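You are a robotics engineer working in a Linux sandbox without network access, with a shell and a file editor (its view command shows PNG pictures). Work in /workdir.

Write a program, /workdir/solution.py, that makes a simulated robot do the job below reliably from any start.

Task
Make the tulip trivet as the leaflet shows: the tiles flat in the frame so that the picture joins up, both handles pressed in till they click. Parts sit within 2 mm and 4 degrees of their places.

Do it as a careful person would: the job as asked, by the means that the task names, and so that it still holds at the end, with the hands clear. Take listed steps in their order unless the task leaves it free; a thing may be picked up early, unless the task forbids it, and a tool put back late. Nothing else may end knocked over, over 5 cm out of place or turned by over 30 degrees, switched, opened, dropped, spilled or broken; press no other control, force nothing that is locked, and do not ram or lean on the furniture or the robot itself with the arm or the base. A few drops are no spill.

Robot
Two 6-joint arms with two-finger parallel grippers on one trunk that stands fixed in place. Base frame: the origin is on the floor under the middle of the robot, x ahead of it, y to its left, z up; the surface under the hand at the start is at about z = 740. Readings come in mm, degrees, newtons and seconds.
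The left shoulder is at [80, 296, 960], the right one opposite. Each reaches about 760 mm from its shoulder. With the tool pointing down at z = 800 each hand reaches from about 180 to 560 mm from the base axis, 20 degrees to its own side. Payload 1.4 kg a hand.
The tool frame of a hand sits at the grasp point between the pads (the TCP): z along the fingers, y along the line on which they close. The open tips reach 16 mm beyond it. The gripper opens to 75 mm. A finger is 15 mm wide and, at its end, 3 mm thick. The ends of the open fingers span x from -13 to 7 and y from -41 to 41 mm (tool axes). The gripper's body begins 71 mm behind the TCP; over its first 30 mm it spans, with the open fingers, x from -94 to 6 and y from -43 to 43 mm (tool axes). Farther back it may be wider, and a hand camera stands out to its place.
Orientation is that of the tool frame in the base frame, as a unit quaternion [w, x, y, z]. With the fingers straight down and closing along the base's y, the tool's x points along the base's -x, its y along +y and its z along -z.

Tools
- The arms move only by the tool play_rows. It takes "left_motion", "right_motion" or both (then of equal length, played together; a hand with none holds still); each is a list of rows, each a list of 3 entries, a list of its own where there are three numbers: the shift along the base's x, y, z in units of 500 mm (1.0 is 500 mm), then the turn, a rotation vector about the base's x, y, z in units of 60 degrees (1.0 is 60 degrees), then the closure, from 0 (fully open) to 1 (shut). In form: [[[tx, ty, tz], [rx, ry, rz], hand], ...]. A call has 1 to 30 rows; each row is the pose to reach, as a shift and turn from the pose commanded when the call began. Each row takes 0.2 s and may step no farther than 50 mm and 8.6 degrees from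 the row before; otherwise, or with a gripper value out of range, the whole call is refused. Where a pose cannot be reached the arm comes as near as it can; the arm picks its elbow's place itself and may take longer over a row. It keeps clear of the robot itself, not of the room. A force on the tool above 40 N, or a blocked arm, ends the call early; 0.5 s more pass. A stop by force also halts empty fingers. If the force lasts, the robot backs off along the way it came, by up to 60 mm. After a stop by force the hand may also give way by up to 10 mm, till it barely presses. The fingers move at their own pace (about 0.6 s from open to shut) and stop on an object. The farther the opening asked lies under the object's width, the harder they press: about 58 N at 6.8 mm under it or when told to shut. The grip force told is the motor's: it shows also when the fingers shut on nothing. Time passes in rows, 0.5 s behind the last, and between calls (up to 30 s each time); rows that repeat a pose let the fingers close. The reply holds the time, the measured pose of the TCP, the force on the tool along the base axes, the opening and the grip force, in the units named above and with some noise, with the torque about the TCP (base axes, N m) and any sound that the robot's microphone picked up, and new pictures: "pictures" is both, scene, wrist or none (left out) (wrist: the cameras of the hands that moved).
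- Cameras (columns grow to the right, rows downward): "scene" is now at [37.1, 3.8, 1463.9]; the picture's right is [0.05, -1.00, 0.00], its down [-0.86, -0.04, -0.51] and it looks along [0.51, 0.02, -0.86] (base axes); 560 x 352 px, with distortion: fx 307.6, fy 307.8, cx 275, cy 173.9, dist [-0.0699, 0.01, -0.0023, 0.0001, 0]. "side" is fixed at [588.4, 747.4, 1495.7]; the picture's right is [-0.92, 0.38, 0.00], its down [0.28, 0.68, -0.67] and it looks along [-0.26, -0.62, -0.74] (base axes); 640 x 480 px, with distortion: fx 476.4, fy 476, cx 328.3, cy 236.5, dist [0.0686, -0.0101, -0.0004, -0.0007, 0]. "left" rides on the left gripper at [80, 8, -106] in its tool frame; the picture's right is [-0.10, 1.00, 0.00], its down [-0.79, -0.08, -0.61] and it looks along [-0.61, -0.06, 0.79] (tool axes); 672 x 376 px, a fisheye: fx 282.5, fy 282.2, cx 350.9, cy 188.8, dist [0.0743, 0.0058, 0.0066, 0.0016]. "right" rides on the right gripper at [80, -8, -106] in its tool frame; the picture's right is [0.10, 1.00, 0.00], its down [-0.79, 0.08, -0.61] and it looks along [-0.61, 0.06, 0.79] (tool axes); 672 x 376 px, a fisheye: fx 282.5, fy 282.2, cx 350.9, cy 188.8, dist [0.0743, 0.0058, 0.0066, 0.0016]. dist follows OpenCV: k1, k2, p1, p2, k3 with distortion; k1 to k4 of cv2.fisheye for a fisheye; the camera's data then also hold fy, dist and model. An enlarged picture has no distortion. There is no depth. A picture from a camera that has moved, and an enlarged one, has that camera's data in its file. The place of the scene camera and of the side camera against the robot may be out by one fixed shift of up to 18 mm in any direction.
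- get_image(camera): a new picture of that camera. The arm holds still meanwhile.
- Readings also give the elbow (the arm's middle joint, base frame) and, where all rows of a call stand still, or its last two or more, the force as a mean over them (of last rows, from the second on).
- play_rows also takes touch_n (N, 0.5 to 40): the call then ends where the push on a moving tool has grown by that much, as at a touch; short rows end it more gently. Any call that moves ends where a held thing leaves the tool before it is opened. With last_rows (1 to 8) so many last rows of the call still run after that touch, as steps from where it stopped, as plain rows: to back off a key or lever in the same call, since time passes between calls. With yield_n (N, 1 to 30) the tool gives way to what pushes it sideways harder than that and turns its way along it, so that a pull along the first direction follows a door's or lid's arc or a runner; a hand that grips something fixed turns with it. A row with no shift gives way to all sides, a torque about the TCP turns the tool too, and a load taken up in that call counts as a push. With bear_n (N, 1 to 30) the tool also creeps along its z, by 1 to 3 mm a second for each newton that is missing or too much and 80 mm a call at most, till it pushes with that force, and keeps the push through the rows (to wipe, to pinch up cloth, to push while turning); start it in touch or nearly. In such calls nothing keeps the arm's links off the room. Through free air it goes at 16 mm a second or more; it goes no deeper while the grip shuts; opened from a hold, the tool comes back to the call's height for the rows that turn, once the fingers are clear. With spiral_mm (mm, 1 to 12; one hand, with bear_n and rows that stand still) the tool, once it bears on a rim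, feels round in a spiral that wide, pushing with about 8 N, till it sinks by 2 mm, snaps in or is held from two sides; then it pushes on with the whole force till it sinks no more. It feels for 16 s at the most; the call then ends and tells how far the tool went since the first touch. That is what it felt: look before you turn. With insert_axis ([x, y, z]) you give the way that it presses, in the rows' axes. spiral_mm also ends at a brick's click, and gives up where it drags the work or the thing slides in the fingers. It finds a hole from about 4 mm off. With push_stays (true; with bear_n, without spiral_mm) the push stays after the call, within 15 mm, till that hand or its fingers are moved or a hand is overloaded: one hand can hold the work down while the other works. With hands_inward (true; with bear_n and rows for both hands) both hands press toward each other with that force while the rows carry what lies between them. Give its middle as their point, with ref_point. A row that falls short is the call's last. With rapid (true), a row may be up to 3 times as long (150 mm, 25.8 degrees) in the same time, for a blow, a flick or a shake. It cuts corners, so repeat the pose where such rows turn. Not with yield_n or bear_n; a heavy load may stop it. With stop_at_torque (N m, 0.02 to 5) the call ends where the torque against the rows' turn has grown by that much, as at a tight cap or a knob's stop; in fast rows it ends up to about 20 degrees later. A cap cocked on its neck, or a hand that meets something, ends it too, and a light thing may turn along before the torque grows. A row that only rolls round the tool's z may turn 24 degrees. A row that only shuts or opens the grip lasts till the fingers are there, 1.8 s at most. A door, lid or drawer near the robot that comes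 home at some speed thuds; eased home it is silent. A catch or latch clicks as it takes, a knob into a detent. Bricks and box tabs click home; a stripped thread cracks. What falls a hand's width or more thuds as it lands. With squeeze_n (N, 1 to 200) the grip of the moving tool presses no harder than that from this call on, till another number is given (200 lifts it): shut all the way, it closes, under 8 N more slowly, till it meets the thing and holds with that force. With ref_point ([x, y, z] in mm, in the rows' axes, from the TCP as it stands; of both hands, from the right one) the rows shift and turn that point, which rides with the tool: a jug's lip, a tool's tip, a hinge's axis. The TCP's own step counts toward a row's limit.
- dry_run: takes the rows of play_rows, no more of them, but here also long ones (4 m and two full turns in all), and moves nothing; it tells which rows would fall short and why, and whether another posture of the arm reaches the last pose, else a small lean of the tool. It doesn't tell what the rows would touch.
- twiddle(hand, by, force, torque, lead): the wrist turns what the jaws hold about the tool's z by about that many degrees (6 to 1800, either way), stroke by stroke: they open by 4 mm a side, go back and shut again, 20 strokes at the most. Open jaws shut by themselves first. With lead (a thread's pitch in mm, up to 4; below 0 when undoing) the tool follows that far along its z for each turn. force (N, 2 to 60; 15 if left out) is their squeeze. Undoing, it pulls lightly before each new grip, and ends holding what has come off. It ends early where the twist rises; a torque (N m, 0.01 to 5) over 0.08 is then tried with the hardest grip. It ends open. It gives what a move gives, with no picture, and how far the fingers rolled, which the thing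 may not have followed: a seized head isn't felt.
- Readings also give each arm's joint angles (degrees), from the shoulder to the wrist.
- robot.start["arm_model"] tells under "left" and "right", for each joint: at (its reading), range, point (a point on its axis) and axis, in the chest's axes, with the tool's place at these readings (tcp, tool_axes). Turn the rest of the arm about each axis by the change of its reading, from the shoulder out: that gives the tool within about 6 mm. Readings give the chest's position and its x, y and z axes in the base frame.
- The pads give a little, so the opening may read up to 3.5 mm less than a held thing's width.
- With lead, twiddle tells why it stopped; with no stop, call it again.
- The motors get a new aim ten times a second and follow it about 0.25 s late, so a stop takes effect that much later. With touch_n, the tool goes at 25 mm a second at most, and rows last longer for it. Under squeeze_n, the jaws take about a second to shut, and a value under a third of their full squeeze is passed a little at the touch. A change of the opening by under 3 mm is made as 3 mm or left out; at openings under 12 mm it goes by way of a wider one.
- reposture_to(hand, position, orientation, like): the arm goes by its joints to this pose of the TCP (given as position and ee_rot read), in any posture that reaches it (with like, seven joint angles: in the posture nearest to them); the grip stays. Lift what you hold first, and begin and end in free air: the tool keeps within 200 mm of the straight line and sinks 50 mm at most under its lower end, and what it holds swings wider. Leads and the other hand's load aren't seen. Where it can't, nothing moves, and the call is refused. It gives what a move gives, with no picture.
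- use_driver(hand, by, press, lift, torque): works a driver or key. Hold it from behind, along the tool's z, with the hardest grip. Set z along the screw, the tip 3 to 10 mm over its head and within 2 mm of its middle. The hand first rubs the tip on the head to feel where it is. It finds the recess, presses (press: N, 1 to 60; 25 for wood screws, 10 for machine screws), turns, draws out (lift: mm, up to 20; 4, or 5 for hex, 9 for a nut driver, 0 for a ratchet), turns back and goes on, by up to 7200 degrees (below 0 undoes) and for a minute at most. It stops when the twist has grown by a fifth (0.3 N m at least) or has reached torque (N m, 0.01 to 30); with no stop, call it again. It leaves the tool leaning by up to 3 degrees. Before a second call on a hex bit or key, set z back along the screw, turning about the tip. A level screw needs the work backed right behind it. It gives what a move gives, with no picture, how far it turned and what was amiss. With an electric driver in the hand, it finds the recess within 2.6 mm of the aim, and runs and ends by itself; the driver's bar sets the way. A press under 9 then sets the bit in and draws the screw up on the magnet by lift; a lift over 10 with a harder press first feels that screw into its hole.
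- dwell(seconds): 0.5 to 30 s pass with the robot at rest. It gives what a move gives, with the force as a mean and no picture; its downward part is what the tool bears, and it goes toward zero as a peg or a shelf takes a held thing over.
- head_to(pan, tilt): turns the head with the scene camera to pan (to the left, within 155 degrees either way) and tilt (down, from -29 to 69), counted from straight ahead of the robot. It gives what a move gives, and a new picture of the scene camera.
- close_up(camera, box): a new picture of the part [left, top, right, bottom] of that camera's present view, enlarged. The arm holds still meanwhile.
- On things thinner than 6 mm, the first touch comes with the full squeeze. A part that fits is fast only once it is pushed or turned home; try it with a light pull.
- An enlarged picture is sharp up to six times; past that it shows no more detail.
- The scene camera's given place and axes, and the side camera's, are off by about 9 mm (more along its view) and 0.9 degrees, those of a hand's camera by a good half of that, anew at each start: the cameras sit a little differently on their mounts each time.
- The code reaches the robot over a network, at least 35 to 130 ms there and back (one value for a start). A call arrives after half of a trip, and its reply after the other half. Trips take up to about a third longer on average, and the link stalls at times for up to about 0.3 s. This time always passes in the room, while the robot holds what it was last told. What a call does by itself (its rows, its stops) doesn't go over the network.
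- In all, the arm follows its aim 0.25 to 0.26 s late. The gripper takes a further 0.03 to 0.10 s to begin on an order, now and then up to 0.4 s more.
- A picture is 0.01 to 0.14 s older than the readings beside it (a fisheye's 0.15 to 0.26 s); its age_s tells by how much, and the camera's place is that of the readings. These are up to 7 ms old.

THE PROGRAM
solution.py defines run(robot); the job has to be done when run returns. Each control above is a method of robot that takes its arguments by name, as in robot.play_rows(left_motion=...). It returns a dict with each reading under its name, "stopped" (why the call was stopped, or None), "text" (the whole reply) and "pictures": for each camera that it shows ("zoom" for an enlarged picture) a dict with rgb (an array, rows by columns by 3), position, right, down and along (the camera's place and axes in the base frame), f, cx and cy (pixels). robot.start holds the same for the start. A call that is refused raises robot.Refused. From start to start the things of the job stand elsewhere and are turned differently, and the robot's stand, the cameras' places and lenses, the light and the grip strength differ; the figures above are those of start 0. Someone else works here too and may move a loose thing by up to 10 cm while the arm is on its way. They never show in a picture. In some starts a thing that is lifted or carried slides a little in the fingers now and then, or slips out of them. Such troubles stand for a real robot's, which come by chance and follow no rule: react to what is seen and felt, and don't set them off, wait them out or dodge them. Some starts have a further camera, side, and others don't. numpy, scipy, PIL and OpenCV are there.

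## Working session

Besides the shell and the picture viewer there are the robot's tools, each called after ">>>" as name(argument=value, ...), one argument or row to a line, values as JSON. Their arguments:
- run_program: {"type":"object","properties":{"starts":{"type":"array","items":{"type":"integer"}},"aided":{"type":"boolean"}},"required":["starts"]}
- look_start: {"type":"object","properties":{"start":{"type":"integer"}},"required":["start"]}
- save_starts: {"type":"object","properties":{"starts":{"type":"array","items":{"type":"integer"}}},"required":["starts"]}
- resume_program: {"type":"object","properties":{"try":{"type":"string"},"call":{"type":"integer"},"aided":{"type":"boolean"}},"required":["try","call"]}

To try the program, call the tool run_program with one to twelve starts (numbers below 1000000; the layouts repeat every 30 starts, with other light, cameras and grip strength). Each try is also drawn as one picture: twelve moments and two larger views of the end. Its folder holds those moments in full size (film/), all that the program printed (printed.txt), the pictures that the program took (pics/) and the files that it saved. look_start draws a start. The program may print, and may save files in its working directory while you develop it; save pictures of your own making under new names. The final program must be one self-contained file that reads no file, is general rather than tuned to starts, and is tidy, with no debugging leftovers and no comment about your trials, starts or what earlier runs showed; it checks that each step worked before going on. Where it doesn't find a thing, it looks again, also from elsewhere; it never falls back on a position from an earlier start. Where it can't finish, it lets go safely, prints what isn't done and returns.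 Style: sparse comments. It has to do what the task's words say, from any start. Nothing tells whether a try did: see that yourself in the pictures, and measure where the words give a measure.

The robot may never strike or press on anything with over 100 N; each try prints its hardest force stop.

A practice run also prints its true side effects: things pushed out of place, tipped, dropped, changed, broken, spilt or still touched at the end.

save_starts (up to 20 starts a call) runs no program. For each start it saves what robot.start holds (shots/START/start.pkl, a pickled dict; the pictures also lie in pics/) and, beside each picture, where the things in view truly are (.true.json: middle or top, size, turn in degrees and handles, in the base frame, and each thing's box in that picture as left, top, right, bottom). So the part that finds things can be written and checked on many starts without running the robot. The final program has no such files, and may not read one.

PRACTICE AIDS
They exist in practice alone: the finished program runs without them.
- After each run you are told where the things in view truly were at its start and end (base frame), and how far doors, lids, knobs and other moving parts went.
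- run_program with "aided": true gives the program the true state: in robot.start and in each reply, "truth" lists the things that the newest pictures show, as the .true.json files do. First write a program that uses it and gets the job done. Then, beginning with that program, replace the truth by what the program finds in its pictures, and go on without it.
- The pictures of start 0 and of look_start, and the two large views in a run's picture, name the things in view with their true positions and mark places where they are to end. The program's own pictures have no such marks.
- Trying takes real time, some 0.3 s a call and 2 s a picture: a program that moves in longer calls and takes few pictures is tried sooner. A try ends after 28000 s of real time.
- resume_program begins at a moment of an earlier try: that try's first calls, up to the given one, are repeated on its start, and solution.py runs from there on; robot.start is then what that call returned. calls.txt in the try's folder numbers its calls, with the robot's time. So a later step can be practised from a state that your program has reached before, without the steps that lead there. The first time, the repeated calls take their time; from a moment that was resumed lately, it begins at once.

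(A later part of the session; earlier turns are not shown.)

```bash
cd /workdir; cat src/tile.py src/gripper.py src/site.py
```

```text
# ---------------------------------------------------------------- seeing tiles
# Tile axes: origin in the middle of the painted face, x to the picture's top, y to its left.

TILES = ('yellow tulip', 'red tulip', 'purple tulip', 'two-leaf', 'stem', 'one-leaf')
TILE_HALF, TILE_THICK = 27.0, 10.0
CELL = {name: (1 - k // 3 * 2, 1 - k % 3) for k, name in enumerate(TILES)}
FACE_GRID = 0.997 * np.arange(26.5, -27, -1.0)
ARTWORK = cv2.imdecode(np.frombuffer(base64.b64decode(PICTURE), np.uint8), cv2.IMREAD_COLOR)[:, :, ::-1]
FACES = {name: np.log(ARTWORK[k // 3 * 54:k // 3 * 54 + 54, k % 3 * 54:k % 3 * 54 + 54].astype(np.float32) + 14)
         for k, name in enumerate(TILES)}


def seat_of(name):
    """A tile's place in the kit's axes."""
    row, column = CELL[name]
    return pose(None, [row * PITCH / 2, column * PITCH, POCKET_FLOOR + TILE_THICK])


def shows_face(eye, least):
    """Whether a camera, given in a tile's axes, stands high enough over the face to read it."""
    return unit(eye[:3, 3])[2] > least


def detail(image, valid, fine, coarse):
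    """Band-pass of the valid part of an image, which takes out light and shade."""
    v = valid.astype(np.float32)

    def smooth(s):
        return cv2.GaussianBlur(image * v[..., None], (0, 0), s, borderType=cv2.BORDER_CONSTANT) / \
            (cv2.GaussianBlur(v, (0, 0), s, borderType=cv2.BORDER_CONSTANT)[..., None] + 1e-4)
    return smooth(fine) - smooth(coarse)


def log_patch(view, T, xs, ys):
    grid = np.stack([*np.meshgrid(xs, ys, indexing='ij'), np.zeros((len(xs), len(ys)))], -1)
    uv = view.project(grid, T)
    scale = view.f[0] / np.linalg.norm(T[:3, 3] - view.T[:3, 3]) * abs(xs[1] - xs[0])
    rgb = view.sample(uv, round(0.35 * scale * 2) / 2 if scale > 1.5 else 0.0)
    seen = view.sees(uv)
    level = np.percentile(rgb[seen], 80) if seen.any() else 200.0
    return np.log(rgb + 0.07 * level + 1), seen, grid


def fit_tile(view, name, T, bands=((2.0, 9.0), (1.0, 5.0), (0.6, 3.0)), sure=(20.0, 20.0)):
    """Refines a tile's pose on its painted face; gives the pose and how alike the face looks."""
    start, alike = T, 0.0
    inner = np.zeros((54, 54), bool)
    inner[1:-1, 1:-1] = True
    stiff = stiffness_of(*sure)
    for fine, coarse in bands:
        for _ in range(8):
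            patch, seen, grid = log_patch(view, T, FACE_GRID, FACE_GRID)
            valid = seen & inner
            eye = apply(inv(T), view.T[:3, 3])
            if valid.mean() < 0.35 or eye[2] < 0.12 * np.linalg.norm(eye):
                return T, 0.0
            got, want = detail(patch, valid, fine, coarse), detail(FACES[name], valid, fine, coarse)
            a, b = got[valid], want[valid]
            alike = float((a * b).sum() / np.sqrt((a * a).sum() * (b * b).sum() + 1e-9))
            gain = np.sqrt(cv2.GaussianBlur((want ** 2).sum(-1) * valid, (0, 0), 10) /
                           (cv2.GaussianBlur((got ** 2).sum(-1) * valid, (0, 0), 10) + 1e-9))
            got = got * gain[..., None]
            du, dv = (-g[valid] for g in np.gradient((got + want) / 2, axis=(0, 1)))
            p = grid[valid]
            moves = np.stack([np.tile(a, (len(p), 1)) for a in T[:3, :3]] +
                             [np.radians(np.cross(a, p)) for a in T[:3, :3]], 1)
            sight = p - eye
            slide = moves[..., :2] - moves[..., 2:] * (sight[:, :2] / sight[:, 2:])[:, None]
            J = du[..., None] * slide[:, None, :, 0] + dv[..., None] * slide[:, None, :, 1]
            r = (got - want)[valid]
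            size = np.linalg.norm(r, axis=1)
            noise = np.percentile(size, 75) + 0.01
            w = 1 / (1 + (size / (2 * noise)) ** 2) / (3 * noise) ** 2 / max(1.0, 2 * fine) ** 2
            Jw = (J * w[:, None, None]).reshape(-1, 6)
            x = -np.linalg.solve(Jw.T @ J.reshape(-1, 6) + stiff, Jw.T @ r.ravel() + stiff @ np.concatenate(gap(start, T)))
            T = nudged(T, x / max(1.0, np.abs(x).max() / 6))
            if np.abs(x).max() < 0.05 * fine:
                break
    return T, alike


def match_tile(view, names, T, radius, turns, leans):
    """Best rough (likeness, name, pose) among shifts, turns and leans about the pose T."""
    xs = np.arange(round(radius / 2) + 13, -round(radius / 2) - 14, -1) * 2.0
    full = np.ones((27, 27), bool)
    small = {n: detail(cv2.resize(FACES[n], (27, 27), interpolation=cv2.INTER_AREA), full, 0.9, 8.0) for n in names}
    quarters = range(4) if max(turns) - min(turns) > 60 else (0,)
    best = (-1.0, None, T)
    for lean in leans:
        for turn in turns:
            M = pose(rot(lean) @ T[:3, :3] @ rz(turn), T[:3, 3])
            patch, seen, _ = log_patch(view, M, xs, xs)
            patch = detail(patch, seen, 0.9, 12.0) * seen[..., None]
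            for n in names:
                for k in quarters:
                    match = cv2.matchTemplate(patch, np.ascontiguousarray(np.rot90(small[n], k)), cv2.TM_CCOEFF_NORMED)
                    _, score, _, (j, i) = cv2.minMaxLoc(np.nan_to_num(match))
                    if score > best[0]:
                        best = (score, n, M @ pose(rz(90 * k), [xs[i + 13], xs[j + 13], 0]))
    return best


LEVEL = [(0, 0, 0)]
LEANS = [(20 * np.cos(a), 20 * np.sin(a), 0) for a in np.arange(8) * np.pi / 4]
ALL_TURNS = range(0, 90, 10)


def identify_tile(view, names, point, radius=24):
    """(likeness, name, pose) of the tile near a point, whichever way it lies."""
    best = (0.0, None, None)
    for leans in (LEVEL, LEANS[::2], LEANS[1::2], np.multiply(LEANS, 1.7)):
        score, name, T = match_tile(view, names, pose(None, point), radius, ALL_TURNS, leans)
        if score > 0.25:
            T, alike = fit_tile(view, name, T, ((2.0, 9.0), (1.0, 5.0)), ((30.0, 30.0, 2.0), 12.0))
            if alike > best[0] and tilt_of(T) < 50:
                best = (alike, name, T)
        if best[0] > 0.85:
            break
    return best


def peaks(score, count, spacing):
    top = (score == cv2.dilate(score, np.ones((spacing, spacing), np.uint8))) & (score > 0)
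    at = np.argwhere(top)
    return at[np.argsort(-score[top])[:count]]


def table_map(views, z, step):
    """The table top from above, pieced together from the views."""
    xs, ys = np.arange(-330, 250, step), np.arange(-620, 620, step)
    image, have = np.zeros((len(xs), len(ys), 3), np.float32), np.zeros((len(xs), len(ys)), bool)
    for v in sorted(views, key=lambda v: v.f[0]):
        rgb, seen = top_view(v, pose(None, [0, 0, z]), xs, ys)
        image[seen], have = rgb[seen], have | seen
    return image, have, xs, ys


def best_view(views, point):
    """The sharpest view that shows all round a point."""
    corners = point + 32 * np.array([[1, 1, 0], [1, -1, 0], [-1, 1, 0], [-1, -1, 0]])
    return max(views, key=lambda v: (v.sees(v.project(corners)).sum(), v.f[0]))


def find_tiles(views, names):
    """Poses of those of the named tiles that the views show; sought by their tints, and last as pale patches."""
    z = TILE_THICK - 2
    image, have, xs, ys = table_map(views, z, 2.5)
    r, g, b = np.moveaxis(np.log(image + 0.25 * np.median(image[have]) + 1), -1, 0)
    light = cv2.GaussianBlur(g, (0, 0), 6) - np.median(g[have])
    tints = ((TILES[:1], np.minimum(r, g) - b), (TILES[1:2], r - np.maximum(g, b)),
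             (TILES[2:3], np.minimum(r + 0.3, b) - g), (TILES[3:], g - np.maximum(r, b)),
             (TILES, cv2.GaussianBlur(b, (0, 0), 5) - cv2.GaussianBlur(b, (0, 0), 16)))
    found = {}
    for group, tint in tints:
        group = [n for n in group if n in names and found.get(n, (0,))[0] <= 0.78]
        tint = np.clip(tint - np.median(tint[have]) - 0.1, 0, 0.5) * have
        score = cv2.GaussianBlur(tint, (0, 0), 3.5) * np.clip(light + 0.3, 0.05, 1.0)
        for i, j in peaks(score, 14 if group else 0, 15):
            point = np.array([xs[i], ys[j], z])
            if any(np.linalg.norm(T[:2, 3] - point[:2]) < 25 for _, T in found.values()):
                continue
            alike, name, T = identify_tile(best_view(views, point), group, point)
            if alike > max(0.62, found.get(name, (0,))[0]):
                found[name] = (alike, T)
            if all(found.get(n, (0,))[0] > 0.78 for n in group):
                break
    return {n: T for n, (_, T) in found.items()}


# ---------------------------------------------------------------- the gripper in its own camera
# One finger's outline in tool axes, y counted from its pad: up the outer edge, over the tip, down the back.

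FINGER = np.array([[6.5, 21.95, -44.8], [6.7, 15.05, -29.0], [6.7, 7.7, -11.4], [6.75, 5.6, 0.15], [6.85, 2.85, 14.85],
                   [6.8, 1.95, 15.85], [5.9, 0.27, 15.95], [-3.4, 0.08, 15.3], [-5.5, 0.08, 13.7], [-16.2, 0.04, 1.35],
                   [-25.6, 0.6, -9.2], [-40.1, 1.6, -25.75]])
FINGER_ROOT = np.array([[7.0, 30.0, -60.0], [7.0, 0.0, -60.0], [-75.0, 0.0, -60.0], [-75.0, 30.0, -60.0]])


def finger_points(points, opening, side):
    return (points + [0, opening / 2, 0]) * [1, side, 1]


def finger_outline(opening):
    pts, dirs, outs = [], [], []
    for k, (a, b) in enumerate(zip(FINGER, FINGER[1:])):
        n = int(np.clip(np.linalg.norm(b - a) / 0.8, 3, 12))
        out = [0, 1, 0] if k < 4 else [0.5, 0.3, 1] if k < 6 else [0, -1, 0]
        for side in (1, -1):
            pts.append(finger_points(a + (np.arange(n)[:, None] + 0.5) / n * (b - a), opening, side))
            dirs.append(np.tile(unit(b - a) * [1, side, 1], (n, 1)))
            outs.append(np.tile(np.multiply(out, [1, side, 1]), (n, 1)))
    return np.concatenate(pts), np.concatenate(dirs), np.concatenate(outs)


def fit_fingers(shots, nominal):
    """The camera's true mount from (view, opening) pairs, and the share of the outline found."""
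    for view, _ in shots:
        view.T = nominal
    scale = shots[0][0].f[0] / 282
    best = (nominal, 0.0)
    for start in ((0, 0, 0), (0, 6, 0), (0, -6, 0), (6, 0, 5), (-6, 0, -5)):
        T = pose(None, start)
        for reach in (12, 8, 5, 3, 2, 1.5):
            terms = []
            for view, opening in shots:
                pts, dirs, outs = finger_outline(opening)
                uv, nor, strength = find_edges(view, T, pts, dirs, outs, reach * scale, rising, 1.0)
                terms.append((view, pts, uv, nor, np.clip(strength * scale / 0.1 - 0.3, 0, 1)))
            T, misfit, _ = settle(T, terms, max(0.4, reach * scale / 4), (np.eye(4), stiffness_of(4.5, 0.4)))
        share = np.mean(np.concatenate([t[4] for t in terms]) * (np.abs(misfit) < 0.5 * scale))
        if share > best[1]:
            best = (inv(T) @ nominal, share)
        if share > 0.7:
            break
    return best


def hide(view, corners, margin=3):
    """Masks out the convex body with these corners."""
    a, b = np.triu_indices(len(corners), 1)
    s = np.linspace(0, 1, 5)[:, None, None]
    P = apply(inv(view.T), (corners[a] * s + corners[b] * (1 - s)).reshape(-1, 3))
    P = P[P[:, 2] > 0.15 * np.linalg.norm(P, axis=1)]
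    if len(P) > 2:
        mask = np.ones((view.h, view.w), np.uint8) if view.mask is None else view.mask.astype(np.uint8)
        hull = cv2.convexHull(np.round(view.pixels(P)).astype(np.int32))
        cv2.fillConvexPoly(mask, hull, 0)
        cv2.polylines(mask, [hull], True, 0, 2 * margin + 1)
        view.mask = mask > 0


def box_corners(low, high):
    return np.array(np.meshgrid(*zip(low, high))).reshape(3, -1).T.astype(float)


def hide_gripper(view, tool, opening):
    for side in (1, -1):
        for part in (FINGER[2:11], np.concatenate([FINGER[:3], FINGER[10:], FINGER_ROOT])):
            hide(view, apply(tool, finger_points(part, opening, side)))
    hide(view, apply(tool, box_corners((-40, -60, -85), (8, 60, -58))))


def hide_own_gripper(view, tool, opening):
    v, u = np.mgrid[:view.h, :view.w]
    view.mask = np.hypot(u - view.c[0], v - view.c[1]) < (1.2 if view.fisheye else 9.0) * view.f[0]
    hide_gripper(view, tool, opening)


# ---------------------------------------------------------------- keeping clear

MAP_LOW, MAP_SIZE = np.array([-420, -780]), (840, 1560)


def box_skin(low, high, step):
    axes = [np.linspace(a, b, int((b - a) / step) + 2) for a, b in zip(low, high)]
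    pts = np.stack(np.meshgrid(*axes), -1).reshape(-1, 3)
    return pts[((pts == low) | (pts == high)).any(1)]


def finger_section(z):
    """How far a finger reaches back, and how thick it is."""
    return (np.interp(z, [-60, -25.75, 1.35, 13.7, 15.2, 15.9], [-75, -40.1, -16.2, -5.5, -3.4, 0.0]),
            np.interp(z, [-60, -44.8, -11.4, 0.15, 15.9], [28, 22, 7.7, 5.6, 2.8]))


def finger_skin():
    levels = np.array([15.9, 15.2, 13.7, 11.5, 9, 6, 3, 0, -4, -9, -15, -22, -30, -40, -50, -60])
    return np.array([[x, y, z] for z, back, thick in zip(levels, *finger_section(levels))
                     for x in np.linspace(back, 6.85, 7) for y in (0, thick)])


FINGER_SKIN = finger_skin()
BODY_SKIN = np.concatenate([box_skin((-98, -50, -101), (10, 50, -66), 16), box_skin((-102, -58, -200), (14, 58, -101), 24),
                            box_skin((52, -42, -142), (114, 42, -86), 16)])
TILE_SKIN = box_skin((-TILE_HALF, -TILE_HALF, -TILE_THICK), (TILE_HALF, TILE_HALF, 0), 1.4)
BALL = unit(box_skin((-1, -1, -1), (1, 1, 1), 0.9))
HANDLE_SKIN = np.concatenate([(SPINE[:, None] + SPINE_RADIUS[:, None, None] * BALL).reshape(-1, 3)] +
                             [(COLLARS[:, None] + r * ring(30) + z * UP).reshape(-1, 3) for r, z in ((7, 0), (5, 0), (5.5, 2.5))])
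LEAFLET_SKIN = np.array([[x, y, np.clip(x * SHEET_UP[2] / SHEET_UP[0] + 10, 10, 270)]
                         for x in range(-4, 200, 3) for y in range(-216, 217, 3)])


def skin_of(name):
    return HANDLE_SKIN if name in HANDLES else TILE_SKIN if name in TILES else LEAFLET_SKIN


def gripper_skin(opening):
    return np.concatenate([finger_points(FINGER_SKIN, opening, 1), finger_points(FINGER_SKIN, opening, -1), BODY_SKIN])


def fixed_heights():
    x, y = np.meshgrid(*(np.arange(n) + low for n, low in zip(MAP_SIZE, MAP_LOW)), indexing='ij')
    heights = np.full(MAP_SIZE, TABLE, np.float32)
    heights[(np.abs(x) <= BOARD[0]) & (np.abs(y) <= BOARD[1])] = 0.0
    heights[(np.abs(np.abs(x) - FRAME[0] + 4) <= 13) & (np.abs(np.abs(y) - FRAME[1] + 4) <= 13)] = 9.0
    heights[(np.abs(x) <= FRAME[0]) & (np.abs(y) <= FRAME[1])] = FRAME_TOP
    for cx, cy in HOLDERS_AT:
        heights[(np.abs(x - cx) <= HOLDER[0]) & (np.abs(y - cy) <= HOLDER[1])] = HOLDER_TOP
    return heights


FIXED_HEIGHTS = fixed_heights()


def cells(pts):
    return tuple(np.clip(np.rint(pts[:, :2] - MAP_LOW).astype(int), 0, np.subtract(MAP_SIZE, 1)).T)


def relief(parts, without, *spreads):
    """Height maps of everything but one part, with each thing widened by so many mm."""
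    heights = FIXED_HEIGHTS.copy()
    for name, T in parts.items():
        if name != without:
            pts = apply(T, skin_of(name))
            np.maximum.at(heights, cells(pts), pts[:, 2])
    return [cv2.dilate(heights, cv2.getStructuringElement(cv2.MORPH_ELLIPSE, (2 * s + 1,) * 2)) for s in spreads]


def clearance(heights, T, skin):
    pts = apply(T, skin)
    return float((pts[:, 2] - heights[cells(pts)]).min())


def resting(name, T, eye, heights):
    """The pose, slid along the line of sight till the part is no longer sunk into what is under it."""
    core = skin_of(name) * [0.7, 0.7, 1] if name in TILES else SPINE[SPINE[:, 2] > COLLAR_Z]
    least = -2.0 if name in TILES else TUBE - 2.0
    step = unit(eye - T[:3, 3])
    return next(shifted(T, s * step) for s in range(61) if s == 60 or clearance(heights, shifted(T, s * step), core) > least)


def way_out(T):
    """The direction nearest to up in which open fingers leave what is between them."""
    return unit(UP - T[:3, 1] * T[2, 1])


def crowding(maps, T, opening, room=0.4):
    """Zero where the gripper has room at this pose and on its way in, infinite where it has none."""
    skin = gripper_skin(opening)
    for heights, cost in zip(maps, (0.0, 1.0, 3.0)):
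        if all(clearance(heights, shifted(T, d * way_out(T)), skin) > room for d in (0, 7, 18)):
            return cost
    return np.inf


def apart(a, b):
    return cKDTree(a).query(b)[0].min()


def grippers_apart(A, B):
    """The least distance between two grippers, each given as (pose, opening)."""
    return apart(*(apply(T, gripper_skin(opening)) for T, opening in (A, B)))
```

```bash
cd /workdir; cat src/plan.py
```

```text
# ---------------------------------------------------------------- choosing grips

Plan = namedtuple('Plan', 'cost arm grip opening rest')
SPREADS, STAND_OFF = (7, 4, 2), 42.0
BITE, HOVER, TILE_LET_GO, RUB_OPENING = 7.0, 9.3, 61.0, 22.0
PAD = np.array([0.5, 0.0, 13.5])
REST_X, REST_YS = -160.0, (0.0, 90.0, -90.0, 180.0, -180.0, 270.0, -270.0)


def tile_grip(yaw, lean, slide, bite):
    """The tool in a tile's axes, with the fingertips so far below the painted face."""
    R = ry(-lean) @ DOWN
    return pose(rz(yaw)) @ pose(R, [slide - (R @ PAD)[0], 0, -bite - (FINGER @ R.T)[:, 2].min()])


TILE_GRIPS = [((abs(lean - 5) / 20) ** 3 + (slide / 9) ** 2, tile_grip(yaw, lean, slide, BITE), slide)
              for yaw in range(0, 360, 90) for lean in range(-30, 51, 10) for slide in (0, 8, -8, 16, -16)]
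RUBS = [((lean / 25) ** 2 + abs(slide) / 8, tile_grip(yaw, lean, slide, 0.0))
        for yaw in range(0, 360, 20) for lean in (0, 14, 28, 42) for slide in (0, -14)]


def hover_of(name):
    return shifted(seat_of(name), HOVER * UP)


def reach_cost(arm, T):
    """The strain of a pose and of the way in to it; a hand that is over it already is favoured."""
    cost, above = arm.strain(T), shifted(T, STAND_OFF * way_out(T))
    return cost + arm.strain(above, 1.0) / 4 + min(rows_between(arm.pose, above) / 5, 1.0) if cost < np.inf else cost


def pick_cost(arm, T, opening, maps):
    cost = reach_cost(arm, T)
    return cost + crowding(maps, T, opening, 1.4) if cost < np.inf else cost


def put_cost(arm, T, opening, maps):
    cost = arm.strain(T)
    if cost == np.inf:
        return cost
    return cost + max(72 - arm.rough_aim(T)[2], 0) / 16 + crowding(maps[1:], T, opening)


def free_rests(arm, maps):
    """Level poses on the bare table, with room for the fingers all round."""
    spots = [(REST_X, arm.base[1, 3] + y) for y in REST_YS]
    area = box_skin((-48, -48, 1), (48, 48, 2), 5.0)
    spots = [p for p in spots if clearance(maps[0], pose(None, [*p, TABLE]), area) > 0]
    return [pose(rz(yaw), [*p, TABLE]) for p in spots[:3] for yaw in range(-180, 180, 20)]


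def set_down(name, T, grip, tip):
    """A part's pose just over the table, tipped about the line on which the fingers close."""
    R = rot(tip * (T @ grip)[:3, 1]) @ T[:3, :3]
    lowest = min((skin_of(name) @ R[2]).min(), (apply(grip, FINGER_SKIN) @ R[2]).min())
    return pose(R, [T[0, 3], T[1, 3], TABLE + 1.5 - lowest])


def plan_rest(name, picks, rests, maps, opening):
    """The cheapest of the picks that can put a part down in one of the (cost, pose) rests."""
    best = Plan(np.inf, None, None, None, None)
    for tip in (0, 12, -12, 24, -24):
        for pick in picks:
            for later, T in rests:
                cost = pick.cost + later + 3.0 + abs(tip) / 6
                if cost < best.cost:
                    rest = set_down(name, T, pick.grip, tip)
                    cost += put_cost(pick.arm, rest @ pick.grip, opening, maps)
                    if cost < best.cost:
                        best = pick._replace(cost=cost, rest=rest)
    return best


def tile_rests(name, arms, maps):
    """(cost, pose) of rests, by how easily the tile goes from there to its seat."""
    lasts = [(cost + put_cost(arm, hover_of(name) @ grip, TILE_LET_GO, maps), arm, grip)
             for arm in arms for cost, grip, slide in TILE_GRIPS if slide == 0 and shows_face(grip @ arm.mount, 0.39)]
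    lasts = sorted((last for last in lasts if last[0] < np.inf), key=lambda last: last[0])[:14]
    rests = [shifted(T, TILE_THICK * UP) for T in free_rests(arms[0], maps)]
    return sorted(((min([cost + arm.strain(T @ grip) for cost, arm, grip in lasts] + [12.0]), T) for T in rests), key=lambda r: r[0])


def tile_picks(T, arms, maps):
    """Plans for taking a tile by two opposite faces, cheapest first; with less bite where there is no room for the full one."""
    for rise in (0.0, 2.0, 3.8):
        grips = [(cost, shifted(grip, rise * UP)) for cost, grip, _ in TILE_GRIPS]
        picks = [Plan(cost + extra + pick_cost(arm, T @ grip, opening, maps), arm, grip, opening, None)
                 for arm in arms for cost, grip in grips for opening, extra in ((67.0, 0.0), (60.0, 1.2))]
        picks = sorted((p for p in picks if p.cost < np.inf), key=lambda p: p.cost)
        if picks:
            break
    return picks


def plan_tile(name, parts, arms, aside=False):
    """How to take a tile to its seat, or, where no one grip does both, to a rest on the table first."""
    maps = relief(parts, name, *SPREADS)
    picks = tile_picks(parts[name], arms, maps)
    plans = [p._replace(cost=p.cost + put_cost(p.arm, hover_of(name) @ p.grip, TILE_LET_GO, maps)) for p in picks
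             if not aside and shows_face(p.grip @ p.arm.mount, 0.39)]
    if picks and min([p.cost for p in plans] + [np.inf]) > picks[0].cost + 3.0:
        plans.append(plan_rest(name, picks[:25], tile_rests(name, arms, maps), maps, TILE_LET_GO))
    return min((p for p in plans if p.cost < np.inf), key=lambda p: p.cost, default=None)


def plan_nudge(name, parts, arms):
    """How to close the fingers just above the seated tiles, so that they push a caught tile over its pocket."""
    T, hover = parts[name], hover_of(name)
    if not near(seat_of(name), T, 12.0, 7.0):
        return None
    off, maps = unit((T[:3, 3] - hover[:3, 3] - 40 * T[:3, 2])[:2]), relief(parts, None, *SPREADS)
    goals = [(cost, hover @ grip, grip) for cost, grip, slide in TILE_GRIPS if slide == 0 and abs((hover @ grip)[:2, 1] @ off) > 0.7]
    plans = [Plan(cost + reach_cost(arm, goal) + crowding(maps[1:], goal, 75), arm, inv(T) @ goal, 75.0, goal)
             for arm in arms for cost, goal, grip in goals if shows_face(grip @ arm.mount, 0.39)]
    return min((p for p in plans if p.cost < np.inf), key=lambda p: p.cost, default=None)


def plan_peek(point, arms, maps):
    """(arm, pose) for a close look at a point."""
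    peeks = [(arm, pose(rz(yaw) @ ry(-lean) @ DOWN, point + rz(yaw) @ [-back, 0, 75]))
             for arm in arms for yaw in range(-90, 91, 30) for lean in (15, 35) for back in (0, 60, 120)]
    costs = [arm.strain(T, 8.0) + np.linalg.norm(T[:3, 3] - point) / 50 for arm, T in peeks]
    ranked = [peeks[k] for k in np.argsort(costs) if costs[k] < np.inf]
    return next(((arm, T) for arm, T in ranked if clearance(maps[0], T, gripper_skin(75)) > 20), None)


def plan_rub(T, way, arms, maps):
    """How to rest the fingertips on a tile's face and draw it by so much."""
    best, end = Plan(np.inf, None, None, None, None), shifted(T, way)
    for arm, (cost, grip) in itertools.product(arms, RUBS):
        cost += reach_cost(arm, T @ grip) + arm.strain(end @ grip)
        if cost < best.cost:
            cost += max(crowding(maps, shifted(M, 2 * UP) @ grip, RUB_OPENING) for M in (T, end))
            best = min(best, Plan(cost, arm, grip, RUB_OPENING, None), key=lambda p: p.cost)
    return best if best.cost < np.inf else None


def plan_drag(name, parts, arms):
    """The shift that takes a tile that no grip reaches to where one does."""
    T, maps = parts[name], relief(parts, name, *SPREADS)
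    bare, = relief(parts, name, 0)
    floor = min(clearance(bare, T, TILE_SKIN), 0) - 2.0
    best = (np.inf, None)
    for d in ring(12):
        free = next(s for s in range(8, 110, 4) if s > 100 or clearance(bare, shifted(T, s * d), TILE_SKIN) < floor) - 8
        for length in {min(free, 35), free} if free > 10 else ():
            picks = tile_picks(shifted(T, length * d), arms, maps)
            rub = picks and plan_rub(T, length * d, arms, maps)
            if rub:
                best = min(best, (rub.cost + picks[0].cost + length / 50, length * d), key=lambda b: b[0])
    return best[1]


# ---------------------------------------------------------------- choosing grips on handles
# A handle that lies is taken from above; the other hand then takes it over by its bar, in line with the pins.

TUBE_OPENING, TUBE_LET_GO, TUBE_BITE = 24.0, 15.0, 5.5
TUBE_PLACES = [(cost, np.array(point) * [s, 1, 1], np.array(along) * [s, 1, 1]) for s in (1, -1) for cost, point, along in (
    (0.0, (2, 0, 0), (1, 0, 0)), (0.3, (19, 0, 0), (1, 0, 0)), (0.9, (27, 0, -5), (0.7, 0, -0.7)), (1.3, (32, 0, -14.5), (0, 0, 1)))]
# Ways to get the fingers round the tube, tighter and tighter: cost, height map, opening, step aside, least bite.
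TUBE_TRIES = ((0.0, 0, TUBE_OPENING, 0, 4.0), (0.8, 1, TUBE_OPENING, 0, 4.0), (1.6, 1, 18.0, 0, 4.0), (3.5, 2, 16.0, 0, 4.0),
              (5.0, 2, 18.0, 3, 4.0), (5.0, 2, 18.0, -3, 4.0), (8.0, 2, 16.0, 0, 1.5))
MEETINGS = [(x, y) for x in (300.0, 345.0, 385.0) for y in (0.0, 70.0, -70.0)]


@functools.cache
def pinch(lean, bite):
    """The tool on a tube that runs along x, with the fingertips so far past the tube's middle."""
    R = ry(-lean) @ DOWN
    pad = FINGER_SKIN[FINGER_SKIN[:, 1] == 0] @ R.T
    z = -bite - pad[:, 2].min()
    chord = pad[np.abs(pad[:, 2] + z) < 1.6, 0]
    return pose(R, [-(chord.min() + chord.max()) / 2, 0, z])


BAR_GRIPS = [((slide / 7) ** 2 + (lean / 30) ** 2, pose(None, [slide, 0, 0]) @ pinch(lean, 7.0))
             for slide in (0, 6, -6, 10, -10, 14, -14) for lean in (0, 15, 30)]


def handle_picks(T, arms, maps, own, places=TUBE_PLACES, leans=(0, 20, -20, 35, 45)):
    """Plans for taking a handle by its tube from above, cheapest first."""
    picks = []
    for extra, point, along in places:
        p, d = apply(T, point), T[:3, :3] @ along
        raised = shifted(T, np.clip(FIXED_HEIGHTS[cells(p[None])][0] + TUBE - p[2], 0, 3.0) * UP)
        for flip, lean in itertools.product((0, 180), leans) if abs(d[2]) < 0.7 else ():
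            tool = pose(rz(np.degrees(np.arctan2(d[1], d[0])) + flip), apply(raised, point)) @ pinch(lean, TUBE_BITE)
            costs = [(reach_cost(arm, tool), arm) for arm in arms]
            if min(cost for cost, _ in costs) == np.inf or clearance(maps[0], tool, BODY_SKIN) < 3.0:
                continue
            for tight, k, opening, aside, least in TUBE_TRIES:
                at, skin = shifted(tool, aside * tool[:3, 1]), gripper_skin(opening)
                rise = max(-clearance(m, shifted(at, d * way_out(at)), skin) for m in (maps[k], own) for d in (0, 8)) - 1.6
                if rise < TUBE_BITE - least:
                    grip = inv(raised) @ shifted(at, max(rise, 0) * UP)
                    picks += [Plan(cost + extra + tight + (abs(lean - 5) / 25) ** 3 + abs(d[2]), arm, grip, opening, None)
                              for cost, arm in costs if cost < np.inf]
                    break
    return sorted(picks, key=lambda p: p.cost)


def best_seat(arm, grip, seats, maps):
    """(cost, seat) for pressing a handle in with this grip."""
    if grip[2, 2] > -0.72 or abs(grip[2, 1]) > 0.45 or abs((grip @ [*PAD, 1])[0]) > 19:
        return np.inf, None
    return min(((put_cost(arm, seat @ turn @ grip, TUBE_OPENING, maps) + 4 * abs(grip[2, 1]), seat @ turn)
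                for seat in seats for turn in (np.eye(4), FLIP)), key=lambda s: s[0])


def plan_meeting(giver, grip, taker, takes, maps, room=7.0):
    """(cost, the handle's pose, the taker's grip) for a hand-over low above the table."""
    best = (np.inf, None, None)
    for turn in (np.eye(4), FLIP):
        for cost, take in takes:
            take = turn @ take
            if cost > best[0] or grip[:3, 2] @ take[:3, 2] > 0.45 or grippers_apart((grip, TUBE_LET_GO), (take, TUBE_OPENING)) < room:
                continue
            across = unit(grip[:3, 2] - take[:3, 2]) * (1 if giver.hand == 'right' else -1)
            up = -unit(grip[:3, 2] + take[:3, 2])
            for place, yaw, lean in itertools.product(MEETINGS, range(-40, 41, 20), (0, 20, -20)):
                R = rz(yaw) @ ry(-lean) @ [np.cross(across, up), across, up]
                lowest = min((apply(T, BODY_SKIN) @ R[2]).min() for T in (grip, take))
                H = pose(R, [*apply(giver.base, [*place, 0])[:2], TABLE + max(58, 22 - lowest)])
                total = cost + (abs(yaw) + abs(lean) + abs(place[1]) / 3 + 3 * (H[2, 3] - TABLE - 58)) / 100 + giver.strain(H @ grip, 8.0)
                total += taker.strain(H @ take, 8.0) + taker.strain(backed(H @ take, 70)) / 4 if total < best[0] else 0
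                if total < best[0] and min(clearance(maps[0], H @ T, gripper_skin(TUBE_OPENING)) for T in (grip, take)) > 15:
                    best = (total, H, take) if clearance(maps[0], H, HANDLE_SKIN) > 8 else best
            break
    return best


def bar_takes(arm, seats, maps):
    takes = [(cost + best_seat(arm, grip, seats, maps)[0], grip) for cost, grip in BAR_GRIPS]
    return sorted((take for take in takes if take[0] < np.inf), key=lambda take: take[0])


def lying(T):
    """How a handle lies once it is let go on the table."""
    pins = -T[:3, 2] + 0.01 * T[:3, 1]
    R = rz(np.degrees(np.arctan2(pins[1], pins[0])) - 90) @ rx(97)
    middle = apply(T, HANDLE_MIDDLE) - R @ HANDLE_MIDDLE
    return pose(R, [middle[0], middle[1], TABLE + TUBE])


def plan_handle(name, parts, arms, seats, aside=False):
    """How to take a handle to one of the seats, or to a rest on the table first."""
    T, maps = parts[name], relief(parts, name, *SPREADS)
    takes, known = {arm: bar_takes(arm, seats, maps) for arm in arms}, {}

    def onward(pick):
        key = (pick.arm, *np.round(pick.grip[:3] / [0.3, 0.3, 0.3, 6]).ravel())
        if key not in known:
            taker = arms[1 - arms.index(pick.arm)]
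            known[key] = min(best_seat(pick.arm, pick.grip, seats, maps)[0] + abs(apply(pick.grip, PAD)[0]) / 8,
                             2.0 + plan_meeting(pick.arm, pick.grip, taker, takes[taker], maps)[0])
        return pick.cost + known[key]

    picks = handle_picks(T, arms, maps, relief({name: T}, None, 2)[0])
    best = Plan(np.inf, None, None, None, None)
    for pick in picks:
        if pick.cost < best.cost and not aside:
            best = min(best, pick._replace(cost=onward(pick)), key=lambda p: p.cost)
    if picks and best.cost > picks[0].cost + 6.0:
        rests = [R @ pose(T[:3, :3], -T[:3, :3] @ HANDLE_MIDDLE) for R in free_rests(arms[0], maps)]
        agains = [handle_picks(lying(R), arms, maps, maps[2], TUBE_PLACES[2::4], (0,)) for R in rests]
        rests = [(min([12.0, *map(onward, again)]), R) for again, R in zip(agains, rests)]
        best = min(best, plan_rest(name, picks[:15], rests, maps, TUBE_OPENING), key=lambda p: p.cost)
    return best if best.cost < np.inf else None


def plan_watch(arm, seat, other, maps):
    """A pose from which a hand's camera sees a seat's handle from the side, clear of the other arm."""
    best = (np.inf, None)
    for side, turn, lean, distance in itertools.product((1, -1), (0, 15, 30, 45), (20, 35), (110, 150, 190, 240)):
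        R = rz(side * (90 - turn))
        T = pose(R @ ry(-lean) @ DOWN, [*(seat[:3, 3] - distance * R[:, 0])[:2], 68.0])
        cost = arm.strain(T, 8.0) + (turn / 35) ** 2 + distance / 90
        if cost < best[0] and clearance(maps[0], T, gripper_skin(75)) > 15:
            if other.parked or grippers_apart((T, 75), (other.pose, 25)) > 40 and apart(arm.links(T), other.links(other.pose)) > 150:
                best = (cost, T)
    return best[1]
```

```bash
cd /workdir; python3 - <<'E'
import ast,re,collections
s=open('solution.py').read(); t=ast.parse(s)
use=collections.Counter()
for n in ast.walk(t):
    if isinstance(n,ast.Name) and isinstance(n.ctx,ast.Load): use[n.id]+=1
    if isinstance(n,ast.Attribute) and isinstance(n.ctx,ast.Load): use[n.attr]+=1
defs=set()
for n in ast.walk(t):
    if isinstance(n,(ast.FunctionDef,ast.ClassDef)): defs.add(n.name)
    if isinstance(n,ast.Attribute) and isinstance(n.ctx,ast.Store): defs.add(n.attr)
for n in t.body:
    if isinstance(n,ast.Assign):
        for m in ast.walk(n):
            if isinstance(m,ast.Name) and isinstance(m.ctx,ast.Store): defs.add(m.id)
print('unused',[d for d in defs if not use[d]])
for f in ast.walk(t):
    if isinstance(f,ast.FunctionDef):
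        st={m.id for m in ast.walk(f) if isinstance(m,ast.Name) and isinstance(m.ctx,ast.Store)}|{a.arg for a in f.args.args}
        ld={m.id for m in ast.walk(f) if isinstance(m,ast.Name) and isinstance(m.ctx,ast.Load)}
        u=st-ld-{'_','self'}
        if u: print(f.name,u)
print([l for l in s.split('\n') if re.search(r'\b(log|keep|dump|open|truth|print)\(',l) and 'np.log' not in l])
E
python3 -m pyflakes solution.py 2>&1 | head; grep -n "SETBACKS" solution.py
```

```text
unused []
["                    return print('The trivet is made.')", "                print('Setback:', trouble)", "            print('Setback:', trouble)", "        print('Not done:', ', '.join(name for name in ORDER if name not in self.done) or 'the last check')"]
python3.13: No module named pyflakes
1862:SETBACKS = 30
2278:        for _ in range(SETBACKS):
```

>>> run_program(
  starts=[20,21,22,23,24,25,26,27,28,29],
  aided=false,
)

```text
start 20: the program ran to its end; ended at 813 s after 351 calls; force stops 0; side effects: none; picture: runs/037_start20/film.png
truly, at the start (base frame, mm): yellow tulip tile middle [519.0, -357.0, 753.0], turned 83.0 degrees; red tulip tile middle [585.0, 356.0, 758.0], turned 170.0 degrees; purple tulip tile middle [488.0, 395.0, 758.0], turned 143.0 degrees; two-leaf tile middle [465.0, -202.0, 758.0], turned 104.0 degrees; stem tile middle [612.0, -172.0, 758.0], turned 29.0 degrees; one-leaf tile middle [564.0, 221.0, 758.0], turned -56.0 degrees; brass handle middle [472.0, 272.0, 759.0], turned -102.0 degrees; brass handle middle [567.0, -275.0, 759.0], turned 82.0 degrees; trivet frame middle [528.0, 30.0, 760.0], turned -90.0 degrees; kit board middle [528.0, 30.0, 752.0], turned -90.0 degrees
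truly, at the end (base frame, mm): yellow tulip tile middle [557.0, 87.0, 767.0], turned -90.0 degrees; red tulip tile middle [557.0, 29.0, 767.0], turned -89.0 degrees; purple tulip tile middle [557.0, -28.0, 767.0], turned -90.0 degrees; two-leaf tile middle [498.0, 87.0, 767.0], turned -90.0 degrees; stem tile middle [499.0, 29.0, 767.0], turned -90.0 degrees; one-leaf tile middle [499.0, -29.0, 767.0], turned -90.0 degrees; brass handle middle [528.0, -82.0, 779.0], turned 90.0 degrees; brass handle middle [527.0, 140.0, 779.0], turned -89.0 degrees
The trivet is made.

start 21: the program ran to its end; ended at 2472 s after 602 calls; force stops 0; side effects: none; picture: runs/037_start21/film.png
truly, at the start (base frame, mm): yellow tulip tile middle [558.0, -448.0, 758.0], turned 98.0 degrees; red tulip tile middle [577.0, 249.0, 758.0], turned 14.0 degrees; purple tulip tile middle [372.0, 61.0, 756.0], turned 164.0 degrees; two-leaf tile middle [383.0, -301.0, 758.0], turned 121.0 degrees; stem tile middle [566.0, -343.0, 758.0], turned -42.0 degrees; one-leaf tile middle [569.0, 82.0, 758.0], turned -146.0 degrees; brass handle middle [477.0, 141.0, 759.0], turned 90.0 degrees; brass handle middle [365.0, -434.0, 750.0], turned 180.0 degrees; trivet frame middle [478.0, -120.0, 760.0], turned -90.0 degrees; kit board middle [478.0, -120.0, 752.0], turned -90.0 degrees
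truly, at the end (base frame, mm): yellow tulip tile middle [507.0, -62.0, 767.0], turned -90.0 degrees; red tulip tile middle [507.0, -120.0, 767.0], turned -90.0 degrees; purple tulip tile middle [507.0, -178.0, 767.0], turned -90.0 degrees; two-leaf tile middle [449.0, -62.0, 767.0], turned -90.0 degrees; stem tile middle [448.0, -120.0, 767.0], turned -90.0 degrees; one-leaf tile middle [449.0, -179.0, 767.0], turned -90.0 degrees; brass handle middle [478.0, -231.0, 779.0], turned 90.0 degrees; brass handle middle [478.0, -9.0, 779.0], turned -90.0 degrees
Setback: the stem slipped out
Setback: the purple tulip is not where it was
Setback: the purple tulip is out of reach
Setback: the purple tulip is out of reach
Setback: the purple tulip is out of reach
Setback: the purple tulip is not where it was
Setback: the purple tulip is out of reach
Setback: the purple tulip is out of reach
Setback: the purple tulip is not where it was
Setback: the purple tulip is not where it was
Setback: the purple tulip is out of reach
Setback: the purple tulip is not where it was
Setback: no grip reaches the purple tulip
solution.py:33: RuntimeWarning: invalid value encountered in divide
  return v / np.linalg.norm(v, axis=-1, keepdims=True)
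Setback: the first handle slipped out
The trivet is made.

start 22: the program ran to its end; ended at 843 s after 368 calls; force stops 0; side effects: none; picture: runs/037_start22/film.png
truly, at the start (base frame, mm): yellow tulip tile middle [483.0, -351.0, 758.0], turned -142.0 degrees; red tulip tile middle [408.0, 113.0, 758.0], turned 58.0 degrees; purple tulip tile middle [550.0, 254.0, 757.0], turned 29.0 degrees; two-leaf tile middle [391.0, -341.0, 758.0], turned 93.0 degrees; stem tile middle [569.0, -338.0, 758.0], turned 16.0 degrees; one-leaf tile middle [559.0, 62.0, 758.0], turned -49.0 degrees; brass handle middle [435.0, 253.0, 755.0], turned 87.0 degrees; brass handle middle [372.0, -247.0, 754.0], turned -180.0 degrees; trivet frame middle [478.0, -120.0, 760.0], turned -90.0 degrees; kit board middle [478.0, -120.0, 752.0], turned -90.0 degrees
truly, at the end (base frame, mm): yellow tulip tile middle [507.0, -61.0, 767.0], turned -90.0 degrees; red tulip tile middle [507.0, -120.0, 767.0], turned -91.0 degrees; purple tulip tile middle [507.0, -178.0, 767.0], turned -90.0 degrees; two-leaf tile middle [449.0, -62.0, 767.0], turned -90.0 degrees; stem tile middle [449.0, -120.0, 767.0], turned -90.0 degrees; one-leaf tile middle [449.0, -179.0, 767.0], turned -90.0 degrees; brass handle middle [478.0, -9.0, 779.0], turned 90.0 degrees; brass handle middle [478.0, -231.0, 779.0], turned 90.0 degrees
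Setback: the purple tulip is not where it was
Setback: the fingers do not get round the second handle
Setback: the second handle is not where it was
The trivet is made.

start 23: the program ran to its end; ended at 741 s after 324 calls; force stops 0; side effects: none; picture: runs/037_start23/film.png
truly, at the start (base frame, mm): yellow tulip tile middle [502.0, -438.0, 758.0], turned 109.0 degrees; red tulip tile middle [420.0, 313.0, 754.0], turned 168.0 degrees; purple tulip tile middle [446.0, 128.0, 758.0], turned 49.0 degrees; two-leaf tile middle [392.0, -449.0, 755.0], turned 23.0 degrees; stem tile middle [566.0, -273.0, 758.0], turned -12.0 degrees; one-leaf tile middle [549.0, 123.0, 758.0], turned -177.0 degrees; brass handle middle [352.0, 204.0, 746.0], turned -3.0 degrees; brass handle middle [456.0, -346.0, 759.0], turned 70.0 degrees; trivet frame middle [478.0, -70.0, 760.0], turned -90.0 degrees; kit board middle [478.0, -70.0, 752.0], turned -90.0 degrees
truly, at the end (base frame, mm): yellow tulip tile middle [507.0, -12.0, 767.0], turned -90.0 degrees; red tulip tile middle [507.0, -70.0, 767.0], turned -90.0 degrees; purple tulip tile middle [507.0, -129.0, 767.0], turned -90.0 degrees; two-leaf tile middle [448.0, -12.0, 767.0], turned -90.0 degrees; stem tile middle [449.0, -70.0, 767.0], turned -90.0 degrees; one-leaf tile middle [449.0, -128.0, 767.0], turned -90.0 degrees; brass handle middle [478.0, -181.0, 779.0], turned 90.0 degrees; brass handle middle [478.0, 41.0, 779.0], turned -90.0 degrees
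Setback: the red tulip slipped out
The trivet is made.

start 24: the program ran to its end; ended at 740 s after 316 calls; force stops 0; side effects: none; picture: runs/037_start24/film.png
truly, at the start (base frame, mm): yellow tulip tile middle [413.0, -2.0, 753.0], turned -7.0 degrees; red tulip tile middle [426.0, 207.0, 758.0], turned -125.0 degrees; purple tulip tile middle [525.0, 281.0, 758.0], turned 87.0 degrees; two-leaf tile middle [528.0, -349.0, 755.0], turned 8.0 degrees; stem tile middle [621.0, -143.0, 758.0], turned 91.0 degrees; one-leaf tile middle [563.0, 205.0, 758.0], turned -87.0 degrees; brass handle middle [483.0, 405.0, 753.0], turned 74.0 degrees; brass handle middle [429.0, -317.0, 755.0], turned 154.0 degrees; trivet frame middle [528.0, 30.0, 760.0], turned -90.0 degrees; kit board middle [528.0, 30.0, 752.0], turned -90.0 degrees
truly, at the end (base frame, mm): yellow tulip tile middle [557.0, 88.0, 767.0], turned -90.0 degrees; red tulip tile middle [557.0, 30.0, 767.0], turned -90.0 degrees; purple tulip tile middle [557.0, -28.0, 767.0], turned -90.0 degrees; two-leaf tile middle [499.0, 88.0, 767.0], turned -90.0 degrees; stem tile middle [499.0, 30.0, 767.0], turned -90.0 degrees; one-leaf tile middle [498.0, -28.0, 767.0], turned -90.0 degrees; brass handle middle [528.0, -81.0, 779.0], turned 90.0 degrees; brass handle middle [528.0, 141.0, 779.0], turned -90.0 degrees
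Setback: the second handle slipped out
The trivet is made.

start 25: the program ran to its end; ended at 799 s after 346 calls; force stops 0; side effects: none; picture: runs/037_start25/film.png
truly, at the start (base frame, mm): yellow tulip tile middle [568.0, -377.0, 758.0], turned 98.0 degrees; red tulip tile middle [498.0, 315.0, 754.0], turned 137.0 degrees; purple tulip tile middle [408.0, 310.0, 755.0], turned -156.0 degrees; two-leaf tile middle [424.0, -453.0, 754.0], turned 2.0 degrees; stem tile middle [523.0, -280.0, 758.0], turned -180.0 degrees; one-leaf tile middle [549.0, 149.0, 758.0], turned 98.0 degrees; brass handle middle [497.0, 199.0, 759.0], turned 179.0 degrees; brass handle middle [445.0, -272.0, 759.0], turned -14.0 degrees; trivet frame middle [478.0, -70.0, 760.0], turned -90.0 degrees; kit board middle [478.0, -70.0, 752.0], turned -90.0 degrees; leaflet middle [744.0, -123.0, 873.0], turned -89.0 degrees
truly, at the end (base frame, mm): yellow tulip tile middle [507.0, -12.0, 767.0], turned -90.0 degrees; red tulip tile middle [507.0, -70.0, 767.0], turned -90.0 degrees; purple tulip tile middle [507.0, -128.0, 767.0], turned -90.0 degrees; two-leaf tile middle [449.0, -11.0, 767.0], turned -90.0 degrees; stem tile middle [449.0, -70.0, 767.0], turned -90.0 degrees; one-leaf tile middle [449.0, -128.0, 767.0], turned -90.0 degrees; brass handle middle [478.0, -181.0, 779.0], turned 90.0 degrees; brass handle middle [478.0, 41.0, 779.0], turned -90.0 degrees
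Setback: the red tulip slipped out
Setback: the red tulip slipped out
Setback: the two-leaf slipped out
The trivet is made.

start 26: the program ran to its end; ended at 751 s after 329 calls; force stops 0; side effects: none; picture: runs/037_start26/film.png
truly, at the start (base frame, mm): yellow tulip tile middle [499.0, -450.0, 754.0], turned 5.0 degrees; red tulip tile middle [532.0, 227.0, 758.0], turned 174.0 degrees; purple tulip tile middle [534.0, 310.0, 755.0], turned 33.0 degrees; two-leaf tile middle [476.0, -264.0, 758.0], turned -35.0 degrees; stem tile middle [577.0, -258.0, 758.0], turned -23.0 degrees; one-leaf tile middle [557.0, 154.0, 758.0], turned 89.0 degrees; brass handle middle [465.0, 244.0, 759.0], turned 9.0 degrees; brass handle middle [371.0, -424.0, 750.0], turned -167.0 degrees
truly, at the end (base frame, mm): yellow tulip tile middle [507.0, -12.0, 767.0], turned -90.0 degrees; red tulip tile middle [507.0, -71.0, 767.0], turned -90.0 degrees; purple tulip tile middle [507.0, -128.0, 767.0], turned -89.0 degrees; two-leaf tile middle [449.0, -11.0, 767.0], turned -90.0 degrees; stem tile middle [449.0, -70.0, 767.0], turned -90.0 degrees; one-leaf tile middle [449.0, -129.0, 767.0], turned -90.0 degrees; brass handle middle [478.0, 41.0, 779.0], turned 90.0 degrees; brass handle middle [478.0, -181.0, 779.0], turned 91.0 degrees
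The trivet is made.

start 27: the program ran to its end; ended at 979 s after 414 calls; force stops 0; side effects: none; picture: runs/037_start27/film.png
truly, at the start (base frame, mm): yellow tulip tile middle [557.0, -265.0, 758.0], turned 179.0 degrees; red tulip tile middle [527.0, 457.0, 755.0], turned 1.0 degrees; purple tulip tile middle [628.0, 453.0, 757.0], turned -56.0 degrees; two-leaf tile middle [443.0, -125.0, 758.0], turned -103.0 degrees; stem tile middle [635.0, -87.0, 755.0], turned 89.0 degrees; one-leaf tile middle [573.0, 285.0, 758.0], turned 0.0 degrees; brass handle middle [448.0, 430.0, 759.0], turned 128.0 degrees; brass handle middle [424.0, -289.0, 753.0], turned -123.0 degrees
truly, at the end (base frame, mm): yellow tulip tile middle [557.0, 138.0, 767.0], turned -90.0 degrees; red tulip tile middle [557.0, 80.0, 767.0], turned -90.0 degrees; purple tulip tile middle [557.0, 21.0, 767.0], turned -90.0 degrees; two-leaf tile middle [443.0, -125.0, 758.0], turned -103.0 degrees; stem tile middle [635.0, -87.0, 755.0], turned 90.0 degrees; one-leaf tile middle [573.0, 285.0, 758.0], turned 0.0 degrees; brass handle middle [448.0, 430.0, 759.0], turned 128.0 degrees; brass handle middle [424.0, -289.0, 753.0], turned -123.0 degrees
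Setback: no grip reaches the stem
Setback: no grip reaches the stem
Setback: no grip reaches the stem
Setback: no grip reaches the stem
Setback: no grip reaches the stem
Setback: no grip reaches the stem
Setback: no grip reaches the stem
Setback: no grip reaches the stem
Setback: no grip reaches the stem
Setback: no grip reaches the stem
Setback: no grip reaches the stem
Setback: no grip reaches the stem
Setback: no grip reaches the stem
Setback: no grip reaches the stem
Setback: no grip reaches the stem
Setback: no grip reaches the stem
Setback: no grip reaches the stem
Setback: no grip reaches the stem
Setback: no grip reaches the stem
Setback: no grip reaches the stem
Setback: no grip reaches the stem
Setback: no grip reaches the stem
Setback: no grip reaches the stem
Setback: no grip reaches the stem
Setback: no grip reaches the stem
Setback: no grip reaches the stem
Setback: no grip reaches the stem
Setback: no grip reaches the stem
Setback: no grip reaches the stem
Setback: no grip reaches the stem
Not done: stem, two-leaf, one-leaf, first handle, second handle

start 28: the program ran to its end; ended at 655 s after 287 calls; force stops 0; side effects: none; picture: runs/037_start28/film.png
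truly, at the start (base frame, mm): yellow tulip tile middle [439.0, -405.0, 754.0], turned 64.0 degrees; red tulip tile middle [419.0, 236.0, 758.0], turned 93.0 degrees; purple tulip tile middle [506.0, 294.0, 758.0], turned -90.0 degrees; two-leaf tile middle [364.0, -221.0, 754.0], turned -127.0 degrees; stem tile middle [523.0, -199.0, 758.0], turned 105.0 degrees; one-leaf tile middle [531.0, 204.0, 758.0], turned 156.0 degrees; brass handle middle [403.0, 353.0, 753.0], turned 114.0 degrees; brass handle middle [562.0, -321.0, 756.0], turned 57.0 degrees; trivet frame middle [478.0, -20.0, 760.0], turned -90.0 degrees; kit board middle [478.0, -20.0, 752.0], turned -90.0 degrees
truly, at the end (base frame, mm): yellow tulip tile middle [508.0, 39.0, 767.0], turned -90.0 degrees; red tulip tile middle [507.0, -19.0, 767.0], turned -90.0 degrees; purple tulip tile middle [508.0, -77.0, 767.0], turned -90.0 degrees; two-leaf tile middle [449.0, 39.0, 767.0], turned -90.0 degrees; stem tile middle [449.0, -20.0, 767.0], turned -90.0 degrees; one-leaf tile middle [449.0, -77.0, 767.0], turned -90.0 degrees; brass handle middle [478.0, -130.0, 779.0], turned 90.0 degrees; brass handle middle [478.0, 92.0, 779.0], turned -90.0 degrees
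The trivet is made.

start 29: the program ran to its end; ended at 713 s after 310 calls; force stops 0; side effects: none; picture: runs/037_start29/film.png
truly, at the start (base frame, mm): yellow tulip tile middle [571.0, -332.0, 758.0], turned -110.0 degrees; red tulip tile middle [594.0, 371.0, 754.0], turned -36.0 degrees; purple tulip tile middle [388.0, 402.0, 758.0], turned -146.0 degrees; two-leaf tile middle [388.0, -178.0, 758.0], turned -158.0 degrees; stem tile middle [513.0, -190.0, 758.0], turned -162.0 degrees; one-leaf tile middle [552.0, 236.0, 758.0], turned 46.0 degrees; brass handle middle [485.0, 337.0, 759.0], turned -13.0 degrees; brass handle middle [380.0, -326.0, 749.0], turned -146.0 degrees; trivet frame middle [478.0, 30.0, 760.0], turned -90.0 degrees; kit board middle [478.0, 30.0, 752.0], turned -90.0 degrees
truly, at the end (base frame, mm): yellow tulip tile middle [507.0, 88.0, 767.0], turned -89.0 degrees; red tulip tile middle [507.0, 30.0, 767.0], turned -89.0 degrees; purple tulip tile middle [508.0, -28.0, 767.0], turned -90.0 degrees; two-leaf tile middle [449.0, 88.0, 767.0], turned -89.0 degrees; stem tile middle [449.0, 30.0, 767.0], turned -90.0 degrees; one-leaf tile middle [449.0, -28.0, 767.0], turned -89.0 degrees; brass handle middle [479.0, -81.0, 779.0], turned 90.0 degrees; brass handle middle [478.0, 141.0, 779.0], turned -90.0 degrees
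The trivet is made.
```

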